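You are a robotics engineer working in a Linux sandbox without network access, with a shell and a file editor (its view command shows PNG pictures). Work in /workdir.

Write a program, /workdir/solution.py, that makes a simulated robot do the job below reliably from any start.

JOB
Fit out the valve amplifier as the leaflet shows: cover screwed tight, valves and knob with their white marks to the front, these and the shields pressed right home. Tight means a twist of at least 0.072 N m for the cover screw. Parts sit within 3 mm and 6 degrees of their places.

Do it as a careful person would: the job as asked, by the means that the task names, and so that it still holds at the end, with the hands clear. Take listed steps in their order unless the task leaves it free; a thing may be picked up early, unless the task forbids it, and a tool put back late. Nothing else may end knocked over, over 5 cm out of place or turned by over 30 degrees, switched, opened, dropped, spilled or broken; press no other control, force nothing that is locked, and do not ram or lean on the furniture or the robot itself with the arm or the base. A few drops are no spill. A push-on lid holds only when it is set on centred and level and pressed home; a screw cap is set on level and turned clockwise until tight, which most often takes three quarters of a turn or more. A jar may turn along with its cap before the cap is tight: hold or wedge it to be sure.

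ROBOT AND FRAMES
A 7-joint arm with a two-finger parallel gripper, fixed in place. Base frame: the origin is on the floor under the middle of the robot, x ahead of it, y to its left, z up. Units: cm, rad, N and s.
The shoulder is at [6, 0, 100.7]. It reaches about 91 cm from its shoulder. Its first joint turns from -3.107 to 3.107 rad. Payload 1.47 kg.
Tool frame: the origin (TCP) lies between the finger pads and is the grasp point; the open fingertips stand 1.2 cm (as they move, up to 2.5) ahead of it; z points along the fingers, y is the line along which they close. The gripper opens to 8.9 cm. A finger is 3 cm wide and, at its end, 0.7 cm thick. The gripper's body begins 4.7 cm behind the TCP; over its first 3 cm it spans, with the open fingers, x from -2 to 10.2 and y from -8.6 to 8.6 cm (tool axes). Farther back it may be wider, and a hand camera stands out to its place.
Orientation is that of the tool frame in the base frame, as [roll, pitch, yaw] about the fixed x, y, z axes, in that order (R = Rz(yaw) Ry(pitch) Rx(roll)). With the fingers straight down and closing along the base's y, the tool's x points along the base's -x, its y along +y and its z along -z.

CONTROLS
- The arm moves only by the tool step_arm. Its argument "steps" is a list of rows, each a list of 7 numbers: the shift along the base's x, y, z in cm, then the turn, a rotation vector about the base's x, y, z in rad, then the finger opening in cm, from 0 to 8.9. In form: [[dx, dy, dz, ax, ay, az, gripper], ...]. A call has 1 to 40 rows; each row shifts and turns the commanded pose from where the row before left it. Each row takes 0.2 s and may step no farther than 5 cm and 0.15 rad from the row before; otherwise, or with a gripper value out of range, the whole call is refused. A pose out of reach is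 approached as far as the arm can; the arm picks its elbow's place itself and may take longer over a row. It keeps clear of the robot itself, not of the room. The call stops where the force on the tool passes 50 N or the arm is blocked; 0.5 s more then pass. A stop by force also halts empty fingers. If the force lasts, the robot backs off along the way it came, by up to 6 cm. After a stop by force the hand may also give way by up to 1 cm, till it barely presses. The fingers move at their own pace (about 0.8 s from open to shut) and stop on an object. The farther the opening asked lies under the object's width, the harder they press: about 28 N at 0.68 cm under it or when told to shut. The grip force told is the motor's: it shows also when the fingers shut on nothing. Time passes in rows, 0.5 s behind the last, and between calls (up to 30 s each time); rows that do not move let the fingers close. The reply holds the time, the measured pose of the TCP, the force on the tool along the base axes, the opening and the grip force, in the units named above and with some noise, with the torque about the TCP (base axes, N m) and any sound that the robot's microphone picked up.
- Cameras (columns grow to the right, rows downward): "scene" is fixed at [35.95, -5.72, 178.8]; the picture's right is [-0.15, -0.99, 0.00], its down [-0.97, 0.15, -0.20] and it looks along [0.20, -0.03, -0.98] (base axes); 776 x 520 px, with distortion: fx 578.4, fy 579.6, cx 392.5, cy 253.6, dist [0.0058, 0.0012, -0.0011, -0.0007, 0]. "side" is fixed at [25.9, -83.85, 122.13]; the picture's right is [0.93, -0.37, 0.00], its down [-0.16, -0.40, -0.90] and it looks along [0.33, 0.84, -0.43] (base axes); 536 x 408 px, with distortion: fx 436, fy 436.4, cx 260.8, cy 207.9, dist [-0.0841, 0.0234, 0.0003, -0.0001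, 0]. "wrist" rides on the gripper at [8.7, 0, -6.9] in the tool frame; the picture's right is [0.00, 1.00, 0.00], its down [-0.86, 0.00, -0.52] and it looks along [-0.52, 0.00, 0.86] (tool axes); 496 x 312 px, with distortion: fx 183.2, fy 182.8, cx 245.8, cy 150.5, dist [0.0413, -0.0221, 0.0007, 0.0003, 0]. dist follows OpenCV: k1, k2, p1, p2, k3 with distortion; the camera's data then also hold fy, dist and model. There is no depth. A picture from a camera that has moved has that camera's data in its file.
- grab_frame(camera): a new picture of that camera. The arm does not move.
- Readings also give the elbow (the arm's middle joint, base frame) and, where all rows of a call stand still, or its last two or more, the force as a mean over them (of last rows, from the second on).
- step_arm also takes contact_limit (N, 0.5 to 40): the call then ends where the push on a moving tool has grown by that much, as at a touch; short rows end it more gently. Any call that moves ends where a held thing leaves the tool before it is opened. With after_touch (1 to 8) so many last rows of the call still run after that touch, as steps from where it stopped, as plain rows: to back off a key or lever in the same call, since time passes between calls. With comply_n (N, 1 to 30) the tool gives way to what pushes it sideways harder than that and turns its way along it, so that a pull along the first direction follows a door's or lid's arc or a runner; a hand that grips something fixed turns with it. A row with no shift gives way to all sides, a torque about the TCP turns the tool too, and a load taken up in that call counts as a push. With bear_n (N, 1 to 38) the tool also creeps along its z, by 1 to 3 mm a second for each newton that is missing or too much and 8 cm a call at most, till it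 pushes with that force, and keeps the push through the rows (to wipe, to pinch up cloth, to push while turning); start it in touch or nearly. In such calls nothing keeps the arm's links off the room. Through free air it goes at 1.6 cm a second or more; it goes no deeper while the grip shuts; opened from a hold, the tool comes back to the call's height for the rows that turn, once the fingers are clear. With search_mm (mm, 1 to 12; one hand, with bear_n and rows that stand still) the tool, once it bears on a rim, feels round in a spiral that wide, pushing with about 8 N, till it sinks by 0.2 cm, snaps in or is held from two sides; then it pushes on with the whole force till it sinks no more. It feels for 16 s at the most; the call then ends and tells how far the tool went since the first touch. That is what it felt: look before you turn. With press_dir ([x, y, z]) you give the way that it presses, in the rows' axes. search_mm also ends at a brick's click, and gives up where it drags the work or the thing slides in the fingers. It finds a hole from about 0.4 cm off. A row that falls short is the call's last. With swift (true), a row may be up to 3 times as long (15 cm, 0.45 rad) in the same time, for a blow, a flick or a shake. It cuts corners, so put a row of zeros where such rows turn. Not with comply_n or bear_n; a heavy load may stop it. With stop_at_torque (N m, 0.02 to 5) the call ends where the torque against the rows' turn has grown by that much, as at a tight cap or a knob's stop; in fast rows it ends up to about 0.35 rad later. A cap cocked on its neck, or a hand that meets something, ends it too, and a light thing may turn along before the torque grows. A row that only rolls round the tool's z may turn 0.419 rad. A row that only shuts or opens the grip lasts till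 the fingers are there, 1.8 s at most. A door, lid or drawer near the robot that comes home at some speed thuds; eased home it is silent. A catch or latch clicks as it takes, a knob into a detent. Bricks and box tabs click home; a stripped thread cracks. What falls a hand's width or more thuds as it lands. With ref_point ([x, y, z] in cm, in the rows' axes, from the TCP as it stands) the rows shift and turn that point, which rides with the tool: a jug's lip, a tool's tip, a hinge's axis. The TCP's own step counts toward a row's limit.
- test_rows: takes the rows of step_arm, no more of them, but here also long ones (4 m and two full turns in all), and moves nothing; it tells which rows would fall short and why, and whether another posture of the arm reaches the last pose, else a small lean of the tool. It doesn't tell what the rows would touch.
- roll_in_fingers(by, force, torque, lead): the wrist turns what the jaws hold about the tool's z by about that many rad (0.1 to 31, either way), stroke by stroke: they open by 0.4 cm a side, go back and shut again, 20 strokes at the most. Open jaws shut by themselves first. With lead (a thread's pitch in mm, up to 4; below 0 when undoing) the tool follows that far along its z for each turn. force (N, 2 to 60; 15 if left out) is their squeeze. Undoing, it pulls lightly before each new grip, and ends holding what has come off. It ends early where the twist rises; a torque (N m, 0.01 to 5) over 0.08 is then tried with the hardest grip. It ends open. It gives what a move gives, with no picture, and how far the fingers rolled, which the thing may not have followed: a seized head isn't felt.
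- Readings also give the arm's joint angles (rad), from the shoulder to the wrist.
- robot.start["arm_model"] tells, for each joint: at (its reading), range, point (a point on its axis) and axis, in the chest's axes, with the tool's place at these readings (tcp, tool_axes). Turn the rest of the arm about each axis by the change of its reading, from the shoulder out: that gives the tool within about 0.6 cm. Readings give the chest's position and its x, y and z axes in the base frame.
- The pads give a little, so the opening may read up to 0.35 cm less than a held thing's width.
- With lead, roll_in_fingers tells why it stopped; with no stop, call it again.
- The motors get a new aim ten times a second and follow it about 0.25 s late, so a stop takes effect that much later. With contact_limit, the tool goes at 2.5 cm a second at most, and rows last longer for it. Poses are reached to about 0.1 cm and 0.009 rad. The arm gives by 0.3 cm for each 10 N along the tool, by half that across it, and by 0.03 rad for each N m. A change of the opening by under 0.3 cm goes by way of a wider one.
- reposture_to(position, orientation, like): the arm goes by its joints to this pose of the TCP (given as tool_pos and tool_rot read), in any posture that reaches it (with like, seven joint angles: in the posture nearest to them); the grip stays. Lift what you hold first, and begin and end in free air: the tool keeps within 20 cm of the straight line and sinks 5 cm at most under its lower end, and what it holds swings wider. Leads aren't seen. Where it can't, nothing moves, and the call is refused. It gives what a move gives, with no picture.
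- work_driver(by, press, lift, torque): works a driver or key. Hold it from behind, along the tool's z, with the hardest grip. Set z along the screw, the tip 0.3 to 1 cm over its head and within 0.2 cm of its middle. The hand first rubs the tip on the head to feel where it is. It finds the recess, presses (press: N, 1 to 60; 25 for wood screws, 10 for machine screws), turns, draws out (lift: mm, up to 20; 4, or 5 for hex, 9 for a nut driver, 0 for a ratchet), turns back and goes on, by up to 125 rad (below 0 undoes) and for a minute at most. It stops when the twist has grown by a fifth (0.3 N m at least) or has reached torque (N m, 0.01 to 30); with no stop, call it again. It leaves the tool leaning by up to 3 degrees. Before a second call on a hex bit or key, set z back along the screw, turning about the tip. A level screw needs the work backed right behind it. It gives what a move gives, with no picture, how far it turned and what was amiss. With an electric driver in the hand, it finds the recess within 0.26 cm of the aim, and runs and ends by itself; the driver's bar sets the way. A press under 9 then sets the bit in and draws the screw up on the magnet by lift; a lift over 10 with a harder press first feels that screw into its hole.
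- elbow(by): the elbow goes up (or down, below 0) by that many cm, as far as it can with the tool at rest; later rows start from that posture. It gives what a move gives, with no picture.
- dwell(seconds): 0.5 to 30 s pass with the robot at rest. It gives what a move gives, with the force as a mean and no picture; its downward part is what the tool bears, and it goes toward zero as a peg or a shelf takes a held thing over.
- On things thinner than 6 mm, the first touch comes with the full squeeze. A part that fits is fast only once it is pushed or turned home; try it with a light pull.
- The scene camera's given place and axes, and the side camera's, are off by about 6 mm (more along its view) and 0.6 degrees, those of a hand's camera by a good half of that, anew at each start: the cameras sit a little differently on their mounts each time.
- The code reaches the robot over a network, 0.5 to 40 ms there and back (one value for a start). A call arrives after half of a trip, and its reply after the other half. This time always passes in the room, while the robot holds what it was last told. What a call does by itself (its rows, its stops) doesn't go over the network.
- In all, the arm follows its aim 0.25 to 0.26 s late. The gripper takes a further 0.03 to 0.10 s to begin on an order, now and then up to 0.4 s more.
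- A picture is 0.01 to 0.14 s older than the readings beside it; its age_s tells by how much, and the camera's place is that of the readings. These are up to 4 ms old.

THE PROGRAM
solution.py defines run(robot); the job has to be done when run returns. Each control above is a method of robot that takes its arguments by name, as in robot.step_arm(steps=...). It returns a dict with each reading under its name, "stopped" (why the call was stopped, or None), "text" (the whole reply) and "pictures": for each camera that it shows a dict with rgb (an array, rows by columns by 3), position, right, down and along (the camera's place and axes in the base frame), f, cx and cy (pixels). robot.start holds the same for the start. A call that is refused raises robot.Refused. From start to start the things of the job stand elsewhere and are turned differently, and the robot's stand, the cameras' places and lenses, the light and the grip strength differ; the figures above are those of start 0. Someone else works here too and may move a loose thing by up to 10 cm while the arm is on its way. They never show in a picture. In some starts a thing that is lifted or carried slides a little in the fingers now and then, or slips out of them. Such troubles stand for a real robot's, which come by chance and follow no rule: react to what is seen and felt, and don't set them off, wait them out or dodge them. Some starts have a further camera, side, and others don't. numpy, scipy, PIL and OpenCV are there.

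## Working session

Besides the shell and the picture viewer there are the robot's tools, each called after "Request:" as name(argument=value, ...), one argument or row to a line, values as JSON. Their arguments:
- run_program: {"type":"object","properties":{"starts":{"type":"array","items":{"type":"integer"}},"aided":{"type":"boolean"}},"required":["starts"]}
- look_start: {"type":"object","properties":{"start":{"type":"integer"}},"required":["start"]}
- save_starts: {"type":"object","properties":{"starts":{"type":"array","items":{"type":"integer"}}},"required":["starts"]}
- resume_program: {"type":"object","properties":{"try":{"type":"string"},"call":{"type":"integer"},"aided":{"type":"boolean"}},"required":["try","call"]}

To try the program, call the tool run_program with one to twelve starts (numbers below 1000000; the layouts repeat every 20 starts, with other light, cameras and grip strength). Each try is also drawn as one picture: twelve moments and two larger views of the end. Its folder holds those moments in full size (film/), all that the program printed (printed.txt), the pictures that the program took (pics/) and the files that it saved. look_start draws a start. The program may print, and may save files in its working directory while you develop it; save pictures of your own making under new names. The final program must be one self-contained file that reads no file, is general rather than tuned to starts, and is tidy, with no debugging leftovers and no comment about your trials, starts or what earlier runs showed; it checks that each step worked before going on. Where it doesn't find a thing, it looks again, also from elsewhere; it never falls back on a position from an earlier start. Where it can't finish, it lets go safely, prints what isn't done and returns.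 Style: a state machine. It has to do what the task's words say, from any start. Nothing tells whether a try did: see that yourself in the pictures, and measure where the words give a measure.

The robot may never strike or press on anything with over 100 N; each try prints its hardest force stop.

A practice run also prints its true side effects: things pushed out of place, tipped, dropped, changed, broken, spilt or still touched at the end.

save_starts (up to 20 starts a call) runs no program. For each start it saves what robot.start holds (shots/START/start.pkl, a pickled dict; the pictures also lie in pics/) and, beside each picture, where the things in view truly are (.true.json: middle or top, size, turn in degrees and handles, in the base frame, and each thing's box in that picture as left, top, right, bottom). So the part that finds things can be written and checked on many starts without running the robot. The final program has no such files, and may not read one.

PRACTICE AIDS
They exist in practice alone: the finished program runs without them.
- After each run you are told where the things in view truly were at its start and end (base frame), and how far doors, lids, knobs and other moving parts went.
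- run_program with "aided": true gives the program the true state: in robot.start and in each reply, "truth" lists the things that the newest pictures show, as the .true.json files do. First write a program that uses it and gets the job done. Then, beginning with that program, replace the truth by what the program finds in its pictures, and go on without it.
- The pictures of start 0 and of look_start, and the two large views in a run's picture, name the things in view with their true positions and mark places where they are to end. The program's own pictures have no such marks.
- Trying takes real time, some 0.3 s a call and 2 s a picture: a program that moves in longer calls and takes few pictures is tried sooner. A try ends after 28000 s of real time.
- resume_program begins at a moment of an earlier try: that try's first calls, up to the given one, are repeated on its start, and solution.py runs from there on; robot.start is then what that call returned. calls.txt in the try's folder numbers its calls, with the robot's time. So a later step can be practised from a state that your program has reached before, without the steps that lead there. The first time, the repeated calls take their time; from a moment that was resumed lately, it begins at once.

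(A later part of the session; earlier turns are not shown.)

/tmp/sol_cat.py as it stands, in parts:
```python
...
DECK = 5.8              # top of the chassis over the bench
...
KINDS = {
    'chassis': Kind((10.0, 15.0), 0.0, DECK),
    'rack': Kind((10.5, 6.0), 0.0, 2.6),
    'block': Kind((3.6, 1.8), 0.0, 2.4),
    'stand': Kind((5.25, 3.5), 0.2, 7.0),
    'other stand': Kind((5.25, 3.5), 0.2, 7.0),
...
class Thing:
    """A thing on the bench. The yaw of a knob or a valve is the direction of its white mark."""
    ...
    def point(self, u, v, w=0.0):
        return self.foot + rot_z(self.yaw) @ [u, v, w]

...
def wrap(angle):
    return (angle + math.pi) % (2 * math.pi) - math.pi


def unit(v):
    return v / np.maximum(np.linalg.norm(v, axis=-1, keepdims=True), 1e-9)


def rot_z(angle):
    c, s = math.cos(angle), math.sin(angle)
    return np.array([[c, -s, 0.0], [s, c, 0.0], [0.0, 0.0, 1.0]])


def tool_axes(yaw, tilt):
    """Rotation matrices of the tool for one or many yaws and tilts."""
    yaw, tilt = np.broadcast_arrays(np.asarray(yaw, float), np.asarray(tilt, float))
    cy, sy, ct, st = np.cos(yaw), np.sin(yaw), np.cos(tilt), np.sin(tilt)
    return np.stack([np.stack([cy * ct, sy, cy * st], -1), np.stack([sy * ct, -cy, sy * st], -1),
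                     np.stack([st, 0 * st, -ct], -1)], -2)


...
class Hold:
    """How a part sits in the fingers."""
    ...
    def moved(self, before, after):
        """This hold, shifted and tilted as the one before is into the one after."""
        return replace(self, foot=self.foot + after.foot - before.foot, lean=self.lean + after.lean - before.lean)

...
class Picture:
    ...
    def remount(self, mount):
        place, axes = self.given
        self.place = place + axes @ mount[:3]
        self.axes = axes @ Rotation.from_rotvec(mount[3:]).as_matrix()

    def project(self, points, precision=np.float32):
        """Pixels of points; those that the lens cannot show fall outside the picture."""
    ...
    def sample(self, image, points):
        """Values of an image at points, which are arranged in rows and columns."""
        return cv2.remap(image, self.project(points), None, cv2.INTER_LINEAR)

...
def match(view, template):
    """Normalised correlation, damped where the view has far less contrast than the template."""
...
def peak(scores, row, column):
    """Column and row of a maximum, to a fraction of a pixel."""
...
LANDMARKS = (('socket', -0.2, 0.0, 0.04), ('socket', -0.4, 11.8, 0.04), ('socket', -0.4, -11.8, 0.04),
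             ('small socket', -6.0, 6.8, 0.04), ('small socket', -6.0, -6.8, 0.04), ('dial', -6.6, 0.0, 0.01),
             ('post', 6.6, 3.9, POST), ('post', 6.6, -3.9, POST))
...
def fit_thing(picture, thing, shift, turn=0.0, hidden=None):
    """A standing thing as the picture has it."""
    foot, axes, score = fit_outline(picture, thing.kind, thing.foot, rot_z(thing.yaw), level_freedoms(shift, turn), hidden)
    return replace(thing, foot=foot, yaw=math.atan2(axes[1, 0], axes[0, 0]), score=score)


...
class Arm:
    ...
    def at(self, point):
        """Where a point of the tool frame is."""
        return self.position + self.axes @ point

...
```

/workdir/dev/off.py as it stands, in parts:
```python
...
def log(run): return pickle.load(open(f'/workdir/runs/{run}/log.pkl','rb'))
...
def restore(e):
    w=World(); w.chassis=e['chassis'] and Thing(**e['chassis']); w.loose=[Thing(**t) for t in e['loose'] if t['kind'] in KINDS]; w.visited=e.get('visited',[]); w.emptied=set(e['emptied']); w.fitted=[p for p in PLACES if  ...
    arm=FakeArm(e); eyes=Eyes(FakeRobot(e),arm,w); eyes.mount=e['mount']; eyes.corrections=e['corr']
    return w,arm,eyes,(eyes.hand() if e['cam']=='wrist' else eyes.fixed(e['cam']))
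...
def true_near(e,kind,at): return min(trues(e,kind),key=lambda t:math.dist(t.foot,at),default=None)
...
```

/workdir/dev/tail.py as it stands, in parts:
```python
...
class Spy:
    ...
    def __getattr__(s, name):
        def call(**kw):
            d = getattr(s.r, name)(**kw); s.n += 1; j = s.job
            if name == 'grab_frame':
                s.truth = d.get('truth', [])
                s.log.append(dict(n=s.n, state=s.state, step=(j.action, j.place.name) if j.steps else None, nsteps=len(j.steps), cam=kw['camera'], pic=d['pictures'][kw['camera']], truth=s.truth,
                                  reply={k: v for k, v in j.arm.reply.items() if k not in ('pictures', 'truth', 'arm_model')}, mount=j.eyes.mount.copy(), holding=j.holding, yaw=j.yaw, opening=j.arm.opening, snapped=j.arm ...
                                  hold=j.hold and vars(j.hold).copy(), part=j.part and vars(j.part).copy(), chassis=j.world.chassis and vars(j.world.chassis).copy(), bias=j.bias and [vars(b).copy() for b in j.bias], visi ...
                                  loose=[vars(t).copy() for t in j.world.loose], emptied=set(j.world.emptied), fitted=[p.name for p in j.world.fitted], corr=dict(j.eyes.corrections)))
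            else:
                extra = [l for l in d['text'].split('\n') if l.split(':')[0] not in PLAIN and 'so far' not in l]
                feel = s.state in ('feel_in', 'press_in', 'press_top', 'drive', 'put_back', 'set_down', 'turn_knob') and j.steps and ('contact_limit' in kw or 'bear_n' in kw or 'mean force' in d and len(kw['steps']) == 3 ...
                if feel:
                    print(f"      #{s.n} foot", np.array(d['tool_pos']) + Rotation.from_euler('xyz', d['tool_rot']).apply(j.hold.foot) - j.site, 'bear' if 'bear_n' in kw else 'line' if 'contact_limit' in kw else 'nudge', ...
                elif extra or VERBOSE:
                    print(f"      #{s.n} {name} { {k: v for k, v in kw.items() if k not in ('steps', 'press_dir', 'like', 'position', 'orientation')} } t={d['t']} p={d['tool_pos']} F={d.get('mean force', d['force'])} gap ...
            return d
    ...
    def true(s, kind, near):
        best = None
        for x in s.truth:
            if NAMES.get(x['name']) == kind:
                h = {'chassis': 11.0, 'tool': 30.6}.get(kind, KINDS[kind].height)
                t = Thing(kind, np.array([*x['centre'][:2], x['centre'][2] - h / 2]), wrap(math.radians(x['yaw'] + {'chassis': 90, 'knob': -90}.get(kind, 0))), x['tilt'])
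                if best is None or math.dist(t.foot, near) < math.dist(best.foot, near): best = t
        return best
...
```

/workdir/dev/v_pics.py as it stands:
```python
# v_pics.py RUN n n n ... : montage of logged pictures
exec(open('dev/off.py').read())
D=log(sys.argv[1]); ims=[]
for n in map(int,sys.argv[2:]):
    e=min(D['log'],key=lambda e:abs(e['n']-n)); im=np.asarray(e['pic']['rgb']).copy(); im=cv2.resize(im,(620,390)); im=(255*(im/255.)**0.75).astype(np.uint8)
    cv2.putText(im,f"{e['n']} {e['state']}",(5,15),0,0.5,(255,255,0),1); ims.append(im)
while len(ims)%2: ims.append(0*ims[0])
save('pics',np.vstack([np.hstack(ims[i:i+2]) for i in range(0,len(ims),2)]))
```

```bash
cd /workdir; cat > dev/t_tool3.py <<'EOF'
exec(open('dev/off.py').read())
LOW=11.5
def fit_screwdriver(picture, foot, axes):
    """axes: x toward the camera, y along the closing direction"""
    height, step = KINDS['tool'].height, 0.03
    top, red = foot + axes[:, 2] * height, np.log(picture.rgb[..., 0].astype(np.float32) + 12.0)
    x, y = np.meshgrid(*[np.arange(-70, 71) * step] * 2)
    cross = ((np.maximum(abs(x), abs(y)) < 0.53) & (np.minimum(abs(x), abs(y)) < 0.12)).astype(np.float32)
    template = cv2.GaussianBlur(cross, (0, 0), 1.3)[45:-45, 45:-45]
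    sight, matches = unit(top - picture.place), []
    for depth in np.arange(-1.2, 1.21, 0.1):
        centre = top + depth * sight
        scores = cv2.matchTemplate(picture.sample(red, centre + np.stack([x, y], -1) @ axes[:, :2].T), template, cv2.TM_CCOEFF_NORMED)
        _, score, _, (column, row) = cv2.minMaxLoc(scores)
        matches.append((score, *(centre + axes[:, 0] * (peak(scores, row, column)[0] - 45) * step)))
    matches = np.array(matches); score=matches[:,0].max()
    weights = np.maximum(matches[:, 0] - score + 0.02, 0)
    top = weights @ matches[:, 1:] / weights.sum()
    rgb = cv2.GaussianBlur(picture.rgb.astype(np.float32), (0, 0), 0.7)
    blue = (rgb[..., 2] - rgb[..., 0]) / (rgb[..., 2] + rgb[..., 0] + 20)
    blue = np.clip(blue - np.median(blue), 0.0, 0.3)
    tilts = np.arange(-0.2, 0.2, 0.002)
    turned = Rotation.from_rotvec(np.outer(-tilts, axes[:, 1])).as_matrix() @ axes
    edge = np.array([(2.08, y, LOW - height) for y in (-1.2, -0.9, -0.6, 0.6, 0.9, 1.2)])
    profile = picture.sample(blue, top + np.einsum('nij,kj->nki', turned, edge)).mean(1)
    drop = profile[:-16] - profile[16:]; weights=np.maximum(drop-0.7*drop.max(),0)
    axes = turned[8 + round(weights @ np.arange(len(drop)) / weights.sum())]
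    return top - axes[:, 2] * height, axes, score, drop.max()
def measure(P,arm,hold):
    A=arm.axes@tool_axes(0.0,hold.lean).T
    foot,axes,s,d=fit_screwdriver(P,arm.at(hold.foot),A); up=arm.axes.T@axes[:,2]
    return Hold('tool',arm.axes.T@(foot-arm.position),math.atan2(up[0],-up[2]),hold.spin),(round(s,2),round(float(d),2))
for run in ('033_start3','033_start11','033_start13'):
    D=log(run); first=None
    for e in D['log']:
        if e['part'] and e['part']['kind']=='tool' and e['cam']=='wrist' and (e['holding'] or e['state']=='grasp') and e['n']<260:
            w,a,eyes,P=restore(e); T=[x for x in e['truth'] if x['name']=='electric cross screwdriver' and math.dist(x['centre'],a.position)<8]
            S=[x for x in e['truth'] if 'shaft' in x['name'] and math.dist(x['centre'],a.position)<18]
            c,sh=(a.axes.T@(np.array(q[0]['centre'])-a.position) for q in (T,S)); tip=sh+unit(sh-c)*4.9
            if first is None: h0=Hold(**e['hold'])
            m,s=measure(P,a,h0)
            if first is None: first=m; print('bias',m.foot-h0.foot,math.degrees(m.lean-h0.lean))
            g=m.moved(first,h0); V=tool_axes(0.0,h0.lean); print(run[4:],e['n'],s,'meas',(V@(g.foot-h0.foot))[[0,2]],round(math.degrees(g.lean-h0.lean),1),'err',(V@(g.foot-tip))[[0,2]])
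EOF
python3 dev/t_tool3.py | cut -c1-200
```

```text
bias [-0.18 -0.   -0.2 ] 0.6875493541569757
start3 92 (np.float64(0.95), 0.29) meas [0. 0.] 0.0 err [-0.24  0.06]
start3 95 (np.float64(0.96), 0.19) meas [-0.03 -0.04] -0.1 err [-0.26  0.06]
start3 97 (np.float64(0.95), 0.16) meas [ 0.16 -0.04] -0.6 err [-0.04  0.01]
start3 142 (np.float64(0.95), 0.17) meas [ 0.15 -0.26] -0.3 err [-0.09  0.05]
start3 144 (np.float64(0.96), 0.17) meas [ 0.21 -0.31] -0.7 err [0.03 0.04]
start3 187 (np.float64(0.95), 0.2) meas [-0.07 -0.15] 0.6 err [-0.21  0.17]
start3 189 (np.float64(0.96), 0.17) meas [ 0.12 -0.33] -0.5 err [-0.02 -0.05]
start3 232 (np.float64(0.96), 0.19) meas [ 1.66 -0.66] -5.6 err [ 0.05 -0.12]
start3 234 (np.float64(0.96), 0.18) meas [ 1.74 -0.67] -5.8 err [ 0.21 -0.1 ]
start3 236 (np.float64(0.97), 0.19) meas [ 1.58 -0.66] -5.4 err [-0.03 -0.03]
start3 248 (np.float64(0.97), 0.21) meas [ 0.8  -0.59] -2.8 err [-0.19 -0.01]
start3 257 (np.float64(0.96), 0.2) meas [ 1.16 -0.57] -3.7 err [ 0.21 -0.04]
bias [-0.17 -0.   -0.03] 0.34377467707847514
start11 75 (np.float64(0.91), 0.17) meas [0. 0.] -0.0 err [-0.29  0.19]
start11 78 (np.float64(0.73), 0.13) meas [ 0.02 -0.38] -0.5 err [-0.17 -0.15]
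start11 80 (np.float64(0.73), 0.13) meas [ 0.04 -0.34] -0.5 err [-0.18 -0.15]
start11 136 (np.float64(0.8), 0.14) meas [-0.94 -0.36] 2.6 err [-0.28 -0.19]
start11 138 (np.float64(0.82), 0.11) meas [-1.05 -0.13] 3.2 err [-0.36 -0.04]
start11 182 (np.float64(0.78), 0.13) meas [-0.52 -0.58] 0.1 err [-0.2  -0.25]
start11 184 (np.float64(0.72), 0.13) meas [-0.54 -0.57] 0.2 err [-0.12 -0.22]
start11 186 (np.float64(0.72), 0.13) meas [-0.63 -0.55] 0.5 err [-0.21 -0.2 ]
start11 192 (np.float64(0.83), 0.2) meas [-0.74 -0.49] 1.0 err [-0.08 -0.18]
start11 199 (np.float64(0.88), 0.12) meas [-0.93 -0.06] 2.2 err [-0.1   0.16]
bias [-0.1   0.    0.01] -9.54166404439055e-15
start13 80 (np.float64(0.96), 0.29) meas [0. 0.] 0.0 err [-0.12  0.14]
start13 83 (np.float64(0.95), 0.22) meas [ 0.15 -0.19] -0.9 err [-0.04 -0.01]
start13 85 (np.float64(0.95), 0.19) meas [ 0.08 -0.11] -0.5 err [-0.15 -0.01]
start13 122 (np.float64(0.96), 0.15) meas [ 0.13 -0.04] -0.5 err [-0.01  0.13]
start13 124 (np.float64(0.96), 0.26) meas [-0.09 -0.01] 0.2 err [-0.28  0.19]
start13 126 (np.float64(0.97), 0.26) meas [-0.14  0.03] 0.5 err [-0.34  0.16]
start13 128 (np.float64(0.97), 0.26) meas [-0.11  0.05] 0.5 err [-0.21  0.19]
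start13 161 (np.float64(0.97), 0.26) meas [-0.22  0.04] 0.7 err [-0.25  0.22]
start13 163 (np.float64(0.96), 0.27) meas [-0.14  0.01] 0.5 err [-0.25  0.12]
start13 196 (np.float64(0.97), 0.26) meas [-0.26  0.02] 0.8 err [-0.28  0.17]
start13 198 (np.float64(0.97), 0.26) meas [-0.24 -0.01] 0.7 err [-0.18  0.14]
start13 229 (np.float64(0.97), 0.26) meas [-0.47  0.14] 1.7 err [-0.46  0.24]
start13 231 (np.float64(0.97), 0.26) meas [-0.35  0.06] 1.3 err [-0.37  0.19]
```

```bash
cd /workdir; cat > dev/tr.sh <<'EOF'
#!/bin/bash
# tr.sh RUN FROM TO : compact trace lines
sed -n "$2,$3p" /workdir/runs/$1/trace.txt | sed -e "s/ Mz=[-0-9.]* gap=[0-9.]*//; s/\['stopped in row \([0-9]*\): the force.*/STOP/; s/  */ /g; s/\[ /[/g; s/ \]/]/g; s/ foot / /; s/, / /g" | grep -v "fit chassis" | cut -c1-130
EOF
chmod +x dev/tr.sh; dev/tr.sh 033_start3 229 330
```

```text
#305 t=739.5 carry rectifier
 hold [0.16 0. 8.02] lean 0.3 spin -26.8
 in hand rectifier [53.38 -3.19 81.01] s=0.00 err [-0.12 -0.09 0.26] yaw 1.6 tilt 0
#307 t=743.9 press_in rectifier
 #308 [0.08 -0.04 0.36] line [0.1 0.2 -0.5] 
 #310 [0.05 0.07 0.15] line [-0.2 -1.2 0.4] STOP
 #311 [0.05 0.07 0.16] nudge [-1.86 -0.51 2.38] 
 #312 [0.06 0.08 0.15] nudge [-1.22 -0.78 4.3] 
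 #313 [0.08 0.09 0.15] nudge [-2.04 -0.31 5.96] 
 #314 [0.1 0.09 0.14] nudge [-1.58 -0.27 7.41] 
 #315 [-0.07 -0. -0.08] nudge [-0.4 -0.42 3.9] 
 #316 [-0.05 0.01 -0.08] nudge [-0.9 -0.88 5.79] 
 #317 [0.12 0.09 -0.1] nudge [-0.84 -0.91 7.06] 
 #318 [0.13 0.1 -0.14] nudge [0.95 -0.22 7.59] 
 #319 [0.14 0.09 -0.14] nudge [0.35 0.15 8.38] 
 #320 [0.1 0.1 -0.17] nudge [1.1 1.0 8.21] 
 #321 [0.1 0.09 -0.17] nudge [1.01 1.32 8.19] 
 #322 [0.12 0.06 -0.22] nudge [-0.01 0.43 9.36] 
 #323 [0.14 0.09 -0.2] nudge [-1.3 -0.52 5.71] 
 #324 [-0.28 -0.1 -0.17] line [2.1 -1.1 -3.5] 
 #329 [-0.26 -0.06 0.02] line [0.0 0.0 0.2] STOP
 #330 [-0.24 -0.1 -0.07] nudge [0.17 -1.41 0.4] 
 #331 [-0.22 -0.1 -0.09] nudge [-0.48 -1.31 4.16] 
 #332 [-0.22 -0.1 -0.09] nudge [-0.56 -1.46 3.84] 
 #333 [-0.18 -0.06 -0.18] nudge [-0.94 -0.82 5.81] 
 #334 [-0.17 -0.06 -0.2] nudge [0.68 -1.12 5.24] 
 #335 [-0.17 -0.08 -0.25] nudge [0.75 0.23 6.21] 
 #336 [-0.18 -0.08 -0.28] nudge [0.34 0.34 6.28] 
 #337 [-0.18 -0.08 -0.28] nudge [0.62 0.42 6.29] 
 #338 [-0.2 -0.07 -0.52] nudge [0.31 -0.24 4.92] 
 #339 [-0.2 -0.07 -0.52] nudge [0.04 0.01 4.3] 
 #340 [-0.17 -0.06 -0.65] nudge [0.58 -1.25 4.42] 
 #341 [-0.16 -0.07 -0.66] nudge [0.35 -1.63 6.51] 
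 #342 [-0.16 -0.07 -0.66] nudge [0.18 -1.35 6.15] 
 #343 [-0.15 -0.06 -0.67] nudge [-0.42 -1.32 8.45] 
 #344 [-0.14 -0.06 -0.67] nudge [0.34 -0.87 8.12] 
 #345 [-0.14 -0.05 -0.67] nudge [-0.58 -0.53 10.27] 
 #346 [-0.13 -0.05 -0.7] nudge [-0.19 -0.81 10.96] 
 #347 [-0.13 -0.05 -0.7] nudge [-0.19 -0.9 11.1] 
 #348 [-0.11 -0.01 -0.79] nudge [-0.72 -1.26 11.72] 
 #349 [-0.11 -0.01 -0.79] nudge [0.1 -1.13 11.27] 
 #350 [-0.07 -0.01 -0.82] nudge [-0.15 -0.44 10.72] 
 #351 [-0.07 -0.01 -0.92] nudge [-0.72 0.43 11.93] 
 #352 [-0.07 -0. -0.95] nudge [0.32 -0.04 12.68] 
 #353 [-0.07 -0. -0.95] nudge [0.11 -0.26 12.42] 
 #354 [-0.1 -0.03 -1.21] nudge [1.27 -0.43 9.83] ['heard: snap']
 #355 [-0.07 -0. -1.24] nudge [-1.14 -1.67 7.54] 
#355 t=798.1 release rectifier
#357 t=801.2 check rectifier
 RESULT rectifier [53.59 -3.05 77.36] s=0.00 err [-0.01 -0.05 -0.09] yaw -0.8 tilt 1
#358 t=801.2 locate right driver valve
 driver [61.57 18.61 74.16] s=0.68 err [-0.03 0.01 0.06] yaw -3.3 tilt 0
 hold [0. 0. 6.6] lean 0.0 spin -30.0
#360 t=803.6 approach right driver valve
 driver [61.58 18.59 74.16] s=0.63 err [-0.02 -0.01 0.06] yaw -3.3 tilt 0
#362 t=807.0 grasp right driver valve
 hold [-0.04 -0. 6.54] lean 0.0 spin -30.0
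#368 t=815.9 carry right driver valve
 hold [-0.19 0. 6.67] lean -1.3 spin -24.9
 in hand driver [47.8 -9.79 82.24] s=0.00 err [0.2 0.11 -0.06] yaw 2.1 tilt 2
#372 t=821.8 press_in right driver valve
 #373 [0.03 -0.02 1.81] line [0.1 -0.9 -0.8] 
 #375 [0.07 -0.01 0.44] line [-0.1 0.9 0.5] 
 #381 [0.04 -0.03 -0.13] line [1.5 -0.3 -0.6] STOP
 #382 [0.13 -0.03 -0.19] nudge [1.8 0.73 2.27] 
 #383 [0.18 -0.02 -0.24] nudge [2.56 0.92 4.44] 
 #384 [0.14 -0.04 -0.24] nudge [2.64 1.62 5.63] 
 #385 [0.12 -0.07 -0.33] nudge [2.71 1.29 5.78] 
 #386 [0.1 -0.09 -0.34] nudge [1.35 1.89 7.44] 
 #387 [0.08 -0.11 -0.35] nudge [1.49 1.27 7.4] 
 #388 [0.07 -0.09 -0.36] nudge [1.03 -0.22 9.45] 
 #389 [0.06 -0.1 -0.37] nudge [1.06 -1.03 4.32] 
 #390 [-0.29 0.07 0.28] line [0.0 0.0 -0.1] 
 #397 [-0.03 -0.09 -0.21] line [0.4 -0.5 0.0] STOP
 #398 [-0.11 -0.09 -0.15] nudge [1.67 0.18 3.32] 
 #399 [-0.01 -0.13 -0.29] nudge [2.4 -0.26 2.64] 
 #400 [0.01 -0.13 -0.31] nudge [0.3 -0.71 6.64] 
 #401 [0. -0.13 -0.31] nudge [0.7 -1.78 5.8] 
 #402 [-0. -0.12 -0.32] nudge [0.98 -1.02 7.1] 
 #403 [-0. -0.12 -0.32] nudge [1.14 -0.87 7.21] 
 #404 [-0. -0.12 -0.34] nudge [0.95 0.95 9.24] 
 #405 [-0.01 -0.13 -0.34] nudge [1.87 -1.8 3.61] 
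 #406 [0.05 0.21 0.19] line [0.7 0.1 0.6] 
 #411 [0.27 0.02 -0.13] line [-1.3 -0.7 0.4] STOP
 #412 [0.23 0.12 -0.11] nudge [-0.38 -0.55 2.79] 
 #413 [0.16 -0.03 -0.29] nudge [-0.23 -0.88 2.19] 
 #414 [0.2 -0.01 -0.31] nudge [-2.27 -3.08 3.44] 
 #415 [0.37 0.06 -0.39] nudge [-2.87 -1.77 6.22] 
 #416 [0.4 0.07 -0.4] nudge [-1.26 -0.85 7.6] 
 #417 [0.39 0.1 -0.37] nudge [2.21 -0.12 5.83] 
 #418 [0.4 0.08 -0.38] nudge [0.76 1.59 8.37] 
 #419 [0.34 0.06 -0.41] nudge [2.45 0.94 7.32] 
 #420 [0.33 0.05 -0.45] nudge [1.35 0.66 9.02] 
 #421 [0.32 0.07 -0.44] nudge [-0.32 -0.75 7.58] 
 #422 [-0.1 -0.08 0.18] line [0.4 -0.6 -1.1] 
 #425 [-0.01 -0.09 -0.12] line [0.1 0.2 0.8] STOP
 #426 [-0.03 -0.05 -0.13] nudge [-0.23 -0.24 3.41] 
 #427 [0. -0.05 -0.13] nudge [-1.68 0.3 6.96] 
 #428 [0.01 -0.05 -0.13] nudge [-0.63 -0.15 7.96] 
 #429 [0.01 -0.05 -0.13] nudge [-0.46 -0.03 7.88] 
```

```bash
cd /workdir; cat > dev/pk.py <<'EOF'
# pk.py RUN... : one line per peck of press_in / press_top
import sys,re
for run in sys.argv[1:]:
    cur=None; out=''
    def flush():
        global cur,out
        if cur: out+=f" [{cur['x']:+.2f},{cur['y']:+.2f} z{cur['z']:.2f} F{cur['F']:.0f}{' SNAP' if cur['snap'] else ''}]"
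        cur=None
    st=''
    for l in open(f'/workdir/runs/{run}/trace.txt'):
        m=re.match(r'#\d+ t=\S+ (\w+) (.*)',l)
        if m:
            flush(); st=m.group(1)
            if out: print('     ',out); out=''
            if st in('press_in','press_top'): print(run[4:],l.split()[0],st,m.group(2),'|',last if st=='press_in' else '')
        elif 'in hand' in l: last=re.sub(' +',' ',l[l.index('err'):].strip())
        elif st in('press_in','press_top'):
            m=re.match(r'\s+#\d+ foot \[(.*?)\] (\w+) \[(.*?)\]',l)
            if m:
                p=[float(v) for v in m.group(1).split()]; F=float(m.group(3).split(',')[2])
                if m.group(2)=='line' and cur and cur['n']: flush()
                if cur is None: cur=dict(x=p[0],y=p[1],z=p[2],F=0,snap=False,n=0)
                if m.group(2)=='line': cur.update(x=p[0],y=p[1])
                else: cur['n']+=1
                cur['z']=min(cur['z'],p[2]); cur['F']=max(cur['F'],F); cur['snap']|='snap' in l
EOF
python3 dev/pk.py 033_start3 033_start11 | cut -c1-260; grep -n "RESULT" runs/033_start11/trace.txt | cut -c1-110 | tail -9
```

```text
start3 #279 press_in knob | err [0.03 0.04 0.1 ] yaw -1.9 tilt 0
       [+0.06,-0.00 z0.25 F5 SNAP]
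start3 #307 press_in rectifier | err [-0.12 -0.09 0.26] yaw 1.6 tilt 0
       [+0.05,+0.07 z-0.22 F9] [-0.26,-0.06 z-1.24 F13 SNAP]
start3 #372 press_in right driver valve | err [ 0.2 0.11 -0.06] yaw 2.1 tilt 2
       [+0.04,-0.03 z-0.37 F9] [-0.03,-0.09 z-0.34 F9] [+0.27,+0.02 z-0.45 F9] [-0.01,-0.09 z-0.14 F10] [+0.09,-0.09 z-0.17 F9] [+0.02,-0.16 z-0.14 F11] [+0.02,+0.19 z-0.16 F10] [-0.39,-0.10 z-0.13 F10] [+0.34,+0.26 z-0.13 F9]
start3 #492 press_in right driver valve | err [ 0.27 0.14 -0.12] yaw 1.0 tilt 2
       [+0.16,+0.00 z-0.35 F11] [-0.15,-0.05 z-0.92 F17]
start3 #536 press_top right driver valve | 
       [+0.03,+0.15 z-1.61 F27 SNAP]
start3 #586 press_in left driver valve | err [ 0.18 -0.03 0.08] yaw -1.6 tilt 0
       [-0.02,-0.04 z-0.17 F10] [-0.06,+0.12 z-1.11 F17]
start3 #630 press_top left driver valve | 
       [+0.00,-0.02 z-1.58 F22 SNAP]
start3 #675 press_in right shield | err [-0.05 0.06 0.14] yaw 0.0 tilt 0
       [+0.04,-0.03 z0.05 F0 SNAP]
start3 #697 press_in left shield | err [-0.05 -0.03 0.11] yaw 0.0 tilt 0
       [-0.12,-0.05 z0.05 F0 SNAP]
start3 #719 press_in right power valve | err [ 0.13 -0.02 0.02] yaw 0.8 tilt 0
       [+0.04,-0.12 z-0.06 F9] [-0.17,-0.09 z-0.05 F10] [+0.28,+0.03 z-1.51 F14 SNAP]
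start3 #786 press_in left power valve | err [ 0.03 0.05 -0. ] yaw 4.1 tilt 1
       [-0.03,-0.07 z-0.19 F10] [-0.19,-0.21 z-0.05 F9] [+0.24,+0.14 z-0.05 F10] [-0.05,-0.02 z-1.16 F16]
start3 #859 press_top left power valve | 
       [+0.13,+0.08 z-1.48 F12 SNAP]
start11 #220 press_in knob | err [0.09 0.03 0.22] yaw -1.8 tilt 0
       [+0.13,-0.03 z0.31 F4 SNAP]
start11 #250 press_in rectifier | err [0.32 0.09 0.4 ] yaw 2.1 tilt 1
       [+0.07,-0.14 z0.02 F10] [+0.23,+0.06 z0.02 F10] [-0.14,-0.00 z0.22 F9] [+0.10,-0.03 z-1.16 F15 SNAP]
start11 #334 press_in right driver valve | err [-0.08 0.04 0.25] yaw 0.6 tilt 0
       [+0.06,+0.06 z0.00 F10] [+0.28,+0.04 z0.00 F9] [-0.23,-0.01 z-0.22 F10] [-0.01,+0.05 z-0.04 F10] [+0.01,+0.01 z-0.02 F10] [+0.01,+0.10 z-0.02 F9] [+0.01,-0.18 z-0.01 F9] [+0.48,+0.01 z0.01 F9] [-0.18,+0.01 z-0.31 F9]
start11 #443 press_in right driver valve | err [-0.1 0.02 0.14] yaw 0.2 tilt 1
       [+0.07,-0.04 z-0.03 F10] [+0.28,+0.01 z-0.04 F10] [-0.23,-0.01 z-0.30 F10] [-0.05,-0.09 z-0.91 F17]
start11 #516 press_top right driver valve | 
       [-0.04,+0.02 z-1.74 F20 SNAP]
start11 #565 press_in left driver valve | err [ 0.02 -0.01 0.24] yaw -0.0 tilt 0
       [+0.19,-0.02 z-0.16 F10] [+0.11,-0.03 z-0.34 F10] [-0.12,-0.04 z-0.37 F10] [+0.01,+0.08 z-0.37 F9] [-0.02,-0.03 z-0.24 F10] [+0.00,-0.01 z-0.95 F16]
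start11 #677 press_top left driver valve | 
       [+0.08,-0.05 z-1.64 F12 SNAP]
start11 #714 press_in right shield | err [-0.06 0.01 0.16] yaw 0.0 tilt 1
       [-0.14,-0.06 z0.00 F0 SNAP]
start11 #734 press_in left shield | err [-0.11 -0. 0.14] yaw 0.0 tilt 0
       [+0.12,-0.05 z-0.03 F0 SNAP]
start11 #755 press_in right power valve | err [0.1 0.02 0.21] yaw 0.5 tilt 1
       [+0.07,+0.01 z-0.25 F9] [+0.28,+0.00 z0.00 F10] [-0.03,-0.09 z-1.04 F17]
start11 #811 press_top right power valve | 
       [-0.02,-0.10 z-1.68 F13 SNAP]
start11 #848 press_in left power valve | err [0.17 0.07 0.42] yaw 4.0 tilt 8
       [-0.01,-0.08 z0.29 F9] [+0.20,+0.20 z0.15 F10] [-0.17,-0.06 z0.20 F9] [-0.01,-0.05 z0.18 F11] [-0.05,+0.02 z0.19 F10] [-0.06,+0.15 z0.17 F10] [+0.13,-0.13 z0.18 F10] [+0.37,+0.25 z0.29 F10] [-0.32,-0.06 z0.17 F11]
start11 #973 press_in left power valve | err [0.17 0.01 0.41] yaw 3.7 tilt 4
       [+0.01,+0.03 z0.29 F10] [+0.14,+0.09 z0.27 F9] [-0.24,-0.05 z0.24 F9] [+0.07,-0.03 z0.24 F10] [+0.00,+0.03 z0.27 F9] [-0.02,+0.07 z0.29 F10] [+0.06,-0.14 z0.28 F11] [+0.39,+0.21 z0.28 F10] [-0.34,-0.16 z0.21 F9]
start11 #1088 press_in left power valve | err [0.55 0.27 0.7 ] yaw 3.1 tilt 7
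       [+0.01,-0.05 z0.56 F9] [+0.04,-0.04 z0.56 F9] [-0.21,-0.13 z0.56 F9] [-0.12,-0.09 z0.55 F9] [-0.11,-0.12 z0.55 F11] [+0.03,-0.11 z0.55 F10] [+0.03,-0.25 z0.49 F11] [+0.40,+0.19 z0.47 F9] [+0.23,+0.09 z0.47 F9]
start11 #1182 press_in left power valve | err [0.2 0.05 0.48] yaw 5.4 tilt 6
       [-0.04,-0.07 z0.28 F11] [+0.23,+0.09 z0.30 F9] [-0.14,-0.04 z0.30 F10] [-0.04,+0.02 z0.19 F10] [+0.12,+0.06 z0.19 F10] [-0.05,+0.11 z0.19 F9] [+0.13,-0.22 z0.22 F9] [+0.39,+0.17 z0.18 F9] [-0.31,-0.10 z0.21 F9]
start11 #1306 press_in left power valve | err [-0.06 -0.04 0.11] yaw 4.2 tilt 1
       [+0.02,+0.00 z-0.05 F10] [+0.23,+0.04 z-0.05 F10] [-0.19,-0.11 z-0.04 F9] [+0.08,-0.01 z-0.05 F9] [-0.00,-0.07 z-0.04 F10] [+0.01,+0.12 z-0.04 F11] [+0.03,-0.17 z-0.03 F10] [+0.45,+0.16 z-0.05 F10] [-0.35,-0.18 z-0.06 F11]
start11 #1415 press_in left power valve | err [ 0.01 -0.03 0.18] yaw 3.5 tilt 1
       [+0.01,+0.00 z-0.06 F11] [+0.21,+0.05 z-0.07 F10] [-0.19,-0.06 z-0.06 F10] [-0.02,-0.06 z-0.05 F10] [+0.03,-0.03 z-0.05 F10] [-0.01,+0.10 z-0.06 F10] [+0.11,-0.13 z-0.06 F10] [+0.37,+0.17 z-0.08 F10] [-0.35,-0.17 z-0.09 F10]
start11 #1531 press_in left power valve | err [ 0.06 -0.04 0.26] yaw 3.4 tilt 3
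       [+0.05,+0.03 z0.06 F10] [+0.23,+0.09 z0.04 F10] [-0.16,-0.06 z0.07 F10] [-0.03,+0.01 z0.05 F9] [+0.01,-0.04 z0.04 F10] [-0.10,+0.09 z0.03 F10] [+0.06,-0.12 z0.05 F10] [+0.41,+0.17 z0.05 F10] [-0.29,-0.15 z0.05 F10]
start11 #1642 press_in left power valve | err [0.1 0.02 0.39] yaw 3.2 tilt 2
       [+0.04,+0.02 z0.23 F10] [+0.22,+0.03 z0.22 F9] [-0.13,-0.15 z0.21 F10] [+0.02,+0.02 z0.21 F11] [+0.02,-0.02 z0.21 F10] [-0.07,+0.17 z0.22 F10] [+0.12,-0.17 z0.22 F9] [+0.36,+0.10 z0.20 F9] [-0.36,-0.15 z0.17 F11]
62:   RESULT screw [53.67 -2.51 83.09] s=0.00 err [-0.13  0.19  0.19] yaw 0.0 tilt 0
63:   RESULT cover [53.77  1.39 78.99] s=0.00 err [-0.03  0.09  0.19] yaw -0.5 tilt 0
176:   RESULT knob [66.96  1.19 79.19] s=0.00 err [-0.04 -0.01  0.19] yaw -2.7 tilt 0
251:   RESULT rectifier [60.56  1.39 77.49] s=0.00 err [0.06 0.19 0.04] yaw -1.7 tilt 1
462:   RESULT driver [66.57  8.01 77.49] s=0.00 err [0.07 0.01 0.19] yaw -1.7 tilt 1
591:   RESULT driver [66.15 -5.59 77.49] s=0.00 err [-0.15  0.01  0.09] yaw -1.7 tilt 1
610:   RESULT shield [66.57  8.01 78.99] s=0.00 err [0.17 0.01 0.14] yaw 0.0 tilt 0
629:   RESULT shield [66.15 -5.59 78.99] s=0.00 err [-0.25  0.01  0.14] yaw 0.0 tilt 0
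711:   RESULT power [61.12 13.17 77.49] s=0.00 err [0.22 0.07 0.14] yaw -1.7 tilt 1
```

```bash
cd /workdir; grep -n "chassis \[" runs/033_start11/trace.txt | cut -c1-110 | sed -n '1,16p'; python3 dev/v_pics.py 033_start11 250 334 755 848
```

```text
5:    chassis [60.37  1.22 73.19] s=1.00 err [-0.03  0.02  0.19] yaw -1.5 tilt 0
19:   fit chassis [60.42  1.07 73.19] s=0.75 err [ 0.02 -0.13  0.19] yaw -1.7 tilt 0
37:   fit chassis [60.28  1.02 73.19] s=0.76 err [-0.12 -0.18  0.19] yaw -1.6 tilt 0
55:   fit chassis [60.47  1.01 73.19] s=0.79 err [ 0.07 -0.19  0.19] yaw -1.6 tilt 0
74:   fit chassis [59.93  1.19 73.19] s=0.60 err [-0.47 -0.01  0.19] yaw -1.7 tilt 0
104:   fit chassis [59.92  1.22 73.19] s=0.59 err [-0.48  0.02  0.19] yaw -1.6 tilt 0
133:   fit chassis [59.91  1.14 73.19] s=0.59 err [-0.49 -0.06  0.19] yaw -1.6 tilt 0
141:   fit chassis [60.18  1.24 73.19] s=0.62 err [-0.22  0.04  0.19] yaw -1.7 tilt 0
161:   fit chassis [60.39  1.46 73.19] s=0.69 err [-0.01  0.26  0.19] yaw -2.1 tilt 0
187:   fit chassis [60.45  1.19 73.19] s=0.80 err [ 0.05 -0.01  0.19] yaw -1.6 tilt 0
262:   fit chassis [60.21  1.34 73.19] s=0.75 err [-0.19  0.14  0.19] yaw -1.7 tilt 0
362:   fit chassis [60.22  1.34 73.19] s=0.76 err [-0.18  0.14  0.19] yaw -1.8 tilt 0
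473:   fit chassis [60.58  1.37 73.19] s=0.73 err [0.18 0.17 0.19] yaw -1.6 tilt 0
602:   fit chassis [60.26  1.34 73.19] s=0.55 err [-0.14  0.14  0.19] yaw -1.7 tilt 0
621:   fit chassis [60.56  1.36 73.19] s=0.69 err [0.16 0.16 0.19] yaw -1.6 tilt 0
640:   fit chassis [60.14  1.12 73.19] s=0.73 err [-0.26 -0.08  0.19] yaw -1.6 tilt 0
```

View /workdir/v/pics.png

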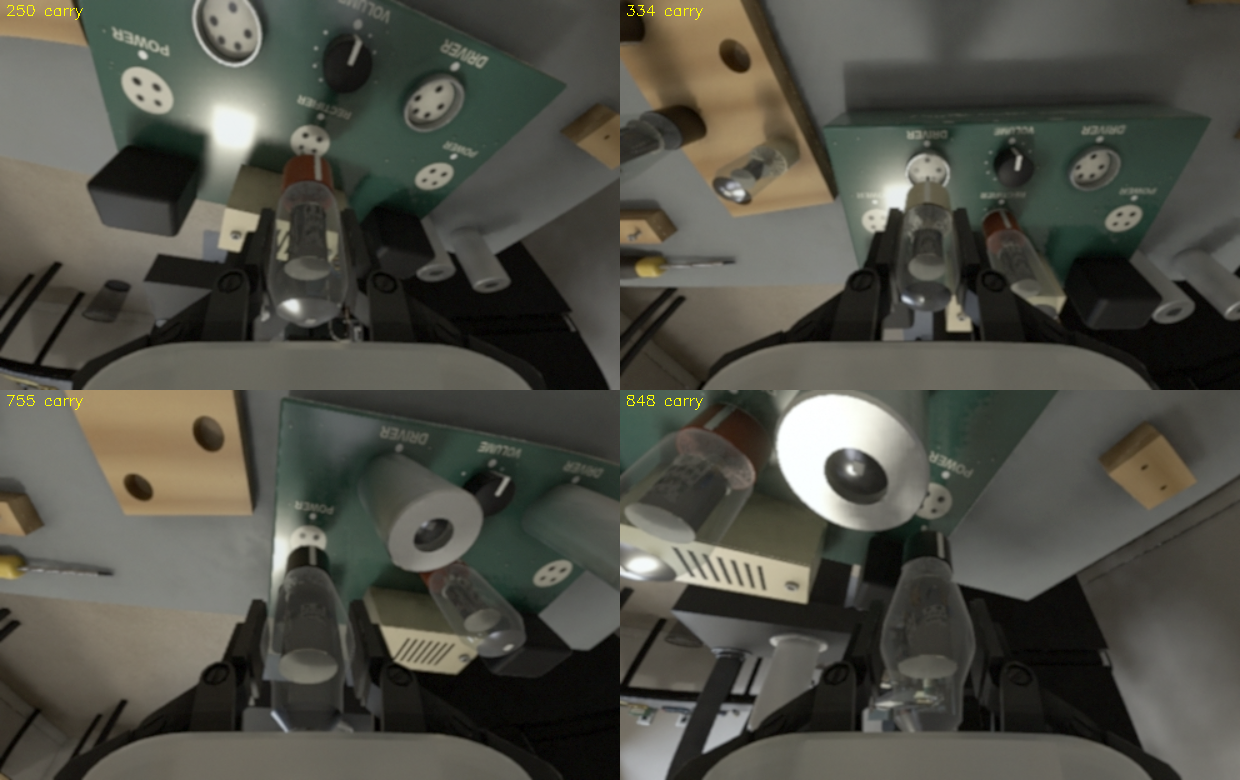

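```bash
cd /workdir; cat > dev/t_cal.py <<'EOF'
exec(open('dev/off.py').read())
from multiprocessing import Pool
own = np.array([(u, v, DECK + w) for _, u, v, w in LANDMARKS])
def observe(P,chassis,w=None):
    whole=fit_thing(P,chassis,0.6,0.04); out=[]
    for i,(name,*_) in enumerate(LANDMARKS):
        f=fit_thing(P,Thing(name,whole.point(*own[i]),whole.yaw),0.15)
        if f.score>0.55: out.append((i,P.project(f.foot,float)))
    return out
def solve(obs,x0,wt,wr,wz=1.0):
    def misses(x):
        r=[]
        for P,o in obs:
            P.remount(x[:6]); pr=P.project(x[6:9]+own@rot_z(x[9]).T,float); r+=[pr[i]-p for i,p in o]
        return np.r_[np.ravel(r),wt*x[:3],wr*x[3:6],wz*(x[8]-73)]
    n=2*sum(len(o) for _,o in obs)
    def loss(z):
        rho=np.array([2*(np.sqrt(1+z)-1),(1+z)**-.5,-.5*(1+z)**-1.5]); rho[0,n:]=z[n:]; rho[1,n:]=1; rho[2,n:]=0; return rho
    R=least_squares(misses,x0,loss=loss,f_scale=0.3); return R.x,np.sqrt(np.mean(R.fun[:n]**2))
def one(run):
    D=log(run); L=[e for e in D['log'] if e['cam']=='wrist']; e1=[e for e in L if e['state']=='locate'][0]
    ch=Thing(**e1['chassis']); true=true_near(L[0],'chassis',ch.foot); x0=np.r_[e1['mount'],ch.foot,ch.yaw]
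    obs=[]
    for e in L[:60]:
        if e['state'] not in('calibrate','locate','check','carry') or len(e['fitted'])>3: continue
        e=dict(e,mount=e1['mount']); P=restore(e)[3]; o=observe(P,ch)
        if len(o)>=3: obs.append((P,o))
    out=[]
    for tag,ob,wt,wr in (('all',obs,.3,15),('3 weak',obs[:3],.3,15),('3 mid',obs[:3],1.5,100),('3 strong',obs[:3],3,300)):
        x,rms=solve(ob,x0,wt,wr); out.append(f"{run} {tag:8s} n={len(ob)} t {x[:3]} r {np.degrees(x[3:6])} err {x[6:9]-true.foot} yaw {math.degrees(wrap(x[9]-true.yaw)):.2f} rms {rms:.2f}")
    return '\n'.join(out)
with Pool(8) as p: print('\n'.join(p.map(one,sys.argv[1:])))
EOF
nproc; python3 dev/t_cal.py 033_start11 033_start3 033_start13 025_start0 025_start1 025_start2 025_start4 025_start5
```

```text
2
033_start11 all      n=22 t [ 0.01  0.42 -0.67] r [ 0.4  -0.03 -0.21] err [-0.04 -0.03  0.02] yaw -0.23 rms 0.49
033_start11 3 weak   n=3 t [ 0.05  0.5  -0.8 ] r [ 0.48 -0.39  1.04] err [-0.03  0.01  0.17] yaw -1.47 rms 0.24
033_start11 3 mid    n=3 t [-0.06  0.34 -0.68] r [0.23 0.04 0.05] err [-0.02 -0.04  0.03] yaw -0.37 rms 0.31
033_start11 3 strong n=3 t [-0.04  0.17 -0.49] r [0.03 0.02 0.01] err [-0.   -0.06 -0.16] yaw -0.32 rms 0.42
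033_start3 all      n=18 t [-0.09 -0.19 -0.65] r [-0.05 -0.06  0.04] err [ 0.01 -0.05  0.06] yaw -0.19 rms 0.44
033_start3 3 weak   n=3 t [-0.03 -0.15 -0.71] r [ 0.02 -0.28  0.78] err [-0.01 -0.05  0.05] yaw -0.85 rms 0.10
033_start3 3 mid    n=3 t [-0.07 -0.16 -0.68] r [ 0.01 -0.06  0.05] err [-0.01 -0.04  0.03] yaw -0.08 rms 0.12
033_start3 3 strong n=3 t [-0.08 -0.2  -0.57] r [ 0.02 -0.03  0.  ] err [-0.   -0.03 -0.07] yaw -0.03 rms 0.19
033_start13 all      n=12 t [-0.12  0.13  0.24] r [-0.29 -0.25  0.02] err [-0.01  0.07  0.07] yaw 0.02 rms 0.47
033_start13 3 weak   n=3 t [-0.14  0.19  0.09] r [-0.25 -0.11 -0.28] err [-0.03  0.05  0.15] yaw 0.33 rms 0.13
033_start13 3 mid    n=3 t [-0.16  0.21  0.11] r [-0.18 -0.09 -0.09] err [-0.03  0.05  0.14] yaw 0.16 rms 0.14
033_start13 3 strong n=3 t [-0.18  0.25  0.11] r [-0.07 -0.03 -0.02] err [-0.03  0.05  0.13] yaw 0.10 rms 0.16
025_start0 all      n=13 t [ 0.25  0.21 -0.16] r [ 0.07  0.14 -0.23] err [-0.02 -0.01 -0.05] yaw -0.05 rms 0.36
025_start0 3 weak   n=3 t [ 0.29  0.2  -0.17] r [0.05 0.01 0.16] err [-0.02 -0.04 -0.08] yaw -0.46 rms 0.11
025_start0 3 mid    n=3 t [ 0.27  0.18 -0.15] r [0.01 0.08 0.02] err [-0.02 -0.03 -0.1 ] yaw -0.30 rms 0.12
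025_start0 3 strong n=3 t [ 0.28  0.15 -0.12] r [-0.01  0.04  0.01] err [-0.02 -0.04 -0.13] yaw -0.30 rms 0.13
025_start1 all      n=13 t [0.19 0.09 0.25] r [-0.27 -0.09  0.03] err [-0.03 -0.07 -0.09] yaw -0.03 rms 0.40
025_start1 3 weak   n=3 t [0.18 0.16 0.15] r [-0.17 -0.05 -0.08] err [-0.03 -0.05 -0.01] yaw 0.14 rms 0.10
025_start1 3 mid    n=3 t [0.17 0.18 0.15] r [-0.13 -0.02 -0.02] err [-0.03 -0.05 -0.  ] yaw 0.10 rms 0.10
025_start1 3 strong n=3 t [0.15 0.21 0.14] r [-0.05  0.01 -0.  ] err [-0.03 -0.05  0.  ] yaw 0.09 rms 0.12
025_start2 all      n=10 t [-0.06  0.1   0.06] r [ 0.16  0.08 -0.26] err [ 0.02 -0.1   0.  ] yaw -0.14 rms 0.44
025_start2 3 weak   n=3 t [0.   0.09 0.07] r [ 0.18 -0.24  0.65] err [ 0.04 -0.11 -0.04] yaw -1.01 rms 0.12
025_start2 3 mid    n=3 t [-0.05  0.06  0.07] r [ 0.1  -0.01  0.04] err [ 0.03 -0.09 -0.04] yaw -0.35 rms 0.14
025_start2 3 strong n=3 t [-0.05  0.03  0.06] r [ 0.02 -0.    0.  ] err [ 0.03 -0.09 -0.03] yaw -0.31 rms 0.15
025_start4 all      n=14 t [-0.08  0.38 -0.7 ] r [ 0.01  0.21 -0.08] err [-0.01 -0.02  0.09] yaw -0.12 rms 1.06
025_start4 3 weak   n=3 t [-0.02  0.3  -0.64] r [-0.11 -0.03  0.31] err [ 0.   -0.02 -0.02] yaw -0.47 rms 0.13
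025_start4 3 mid    n=3 t [-0.01  0.28 -0.59] r [-0.11 -0.    0.03] err [ 0.01 -0.   -0.07] yaw -0.20 rms 0.15
025_start4 3 strong n=3 t [-0.01  0.24 -0.45] r [-0.05 -0.01  0.  ] err [ 0.02  0.01 -0.2 ] yaw -0.20 rms 0.23
025_start5 all      n=15 t [ 0.01 -0.12  0.16] r [-0.11 -0.13 -0.38] err [-0.02  0.01  0.07] yaw 0.00 rms 0.35
025_start5 3 weak   n=3 t [ 0.06 -0.15  0.12] r [-0.18 -0.21 -0.28] err [-0.01  0.01  0.07] yaw -0.15 rms 0.08
025_start5 3 mid    n=3 t [ 0.02 -0.12  0.11] r [-0.11 -0.15 -0.07] err [-0.02  0.    0.08] yaw -0.32 rms 0.10
025_start5 3 strong n=3 t [-0.03 -0.07  0.1 ] r [-0.02 -0.04 -0.01] err [-0.02  0.    0.1 ] yaw -0.33 rms 0.13
```

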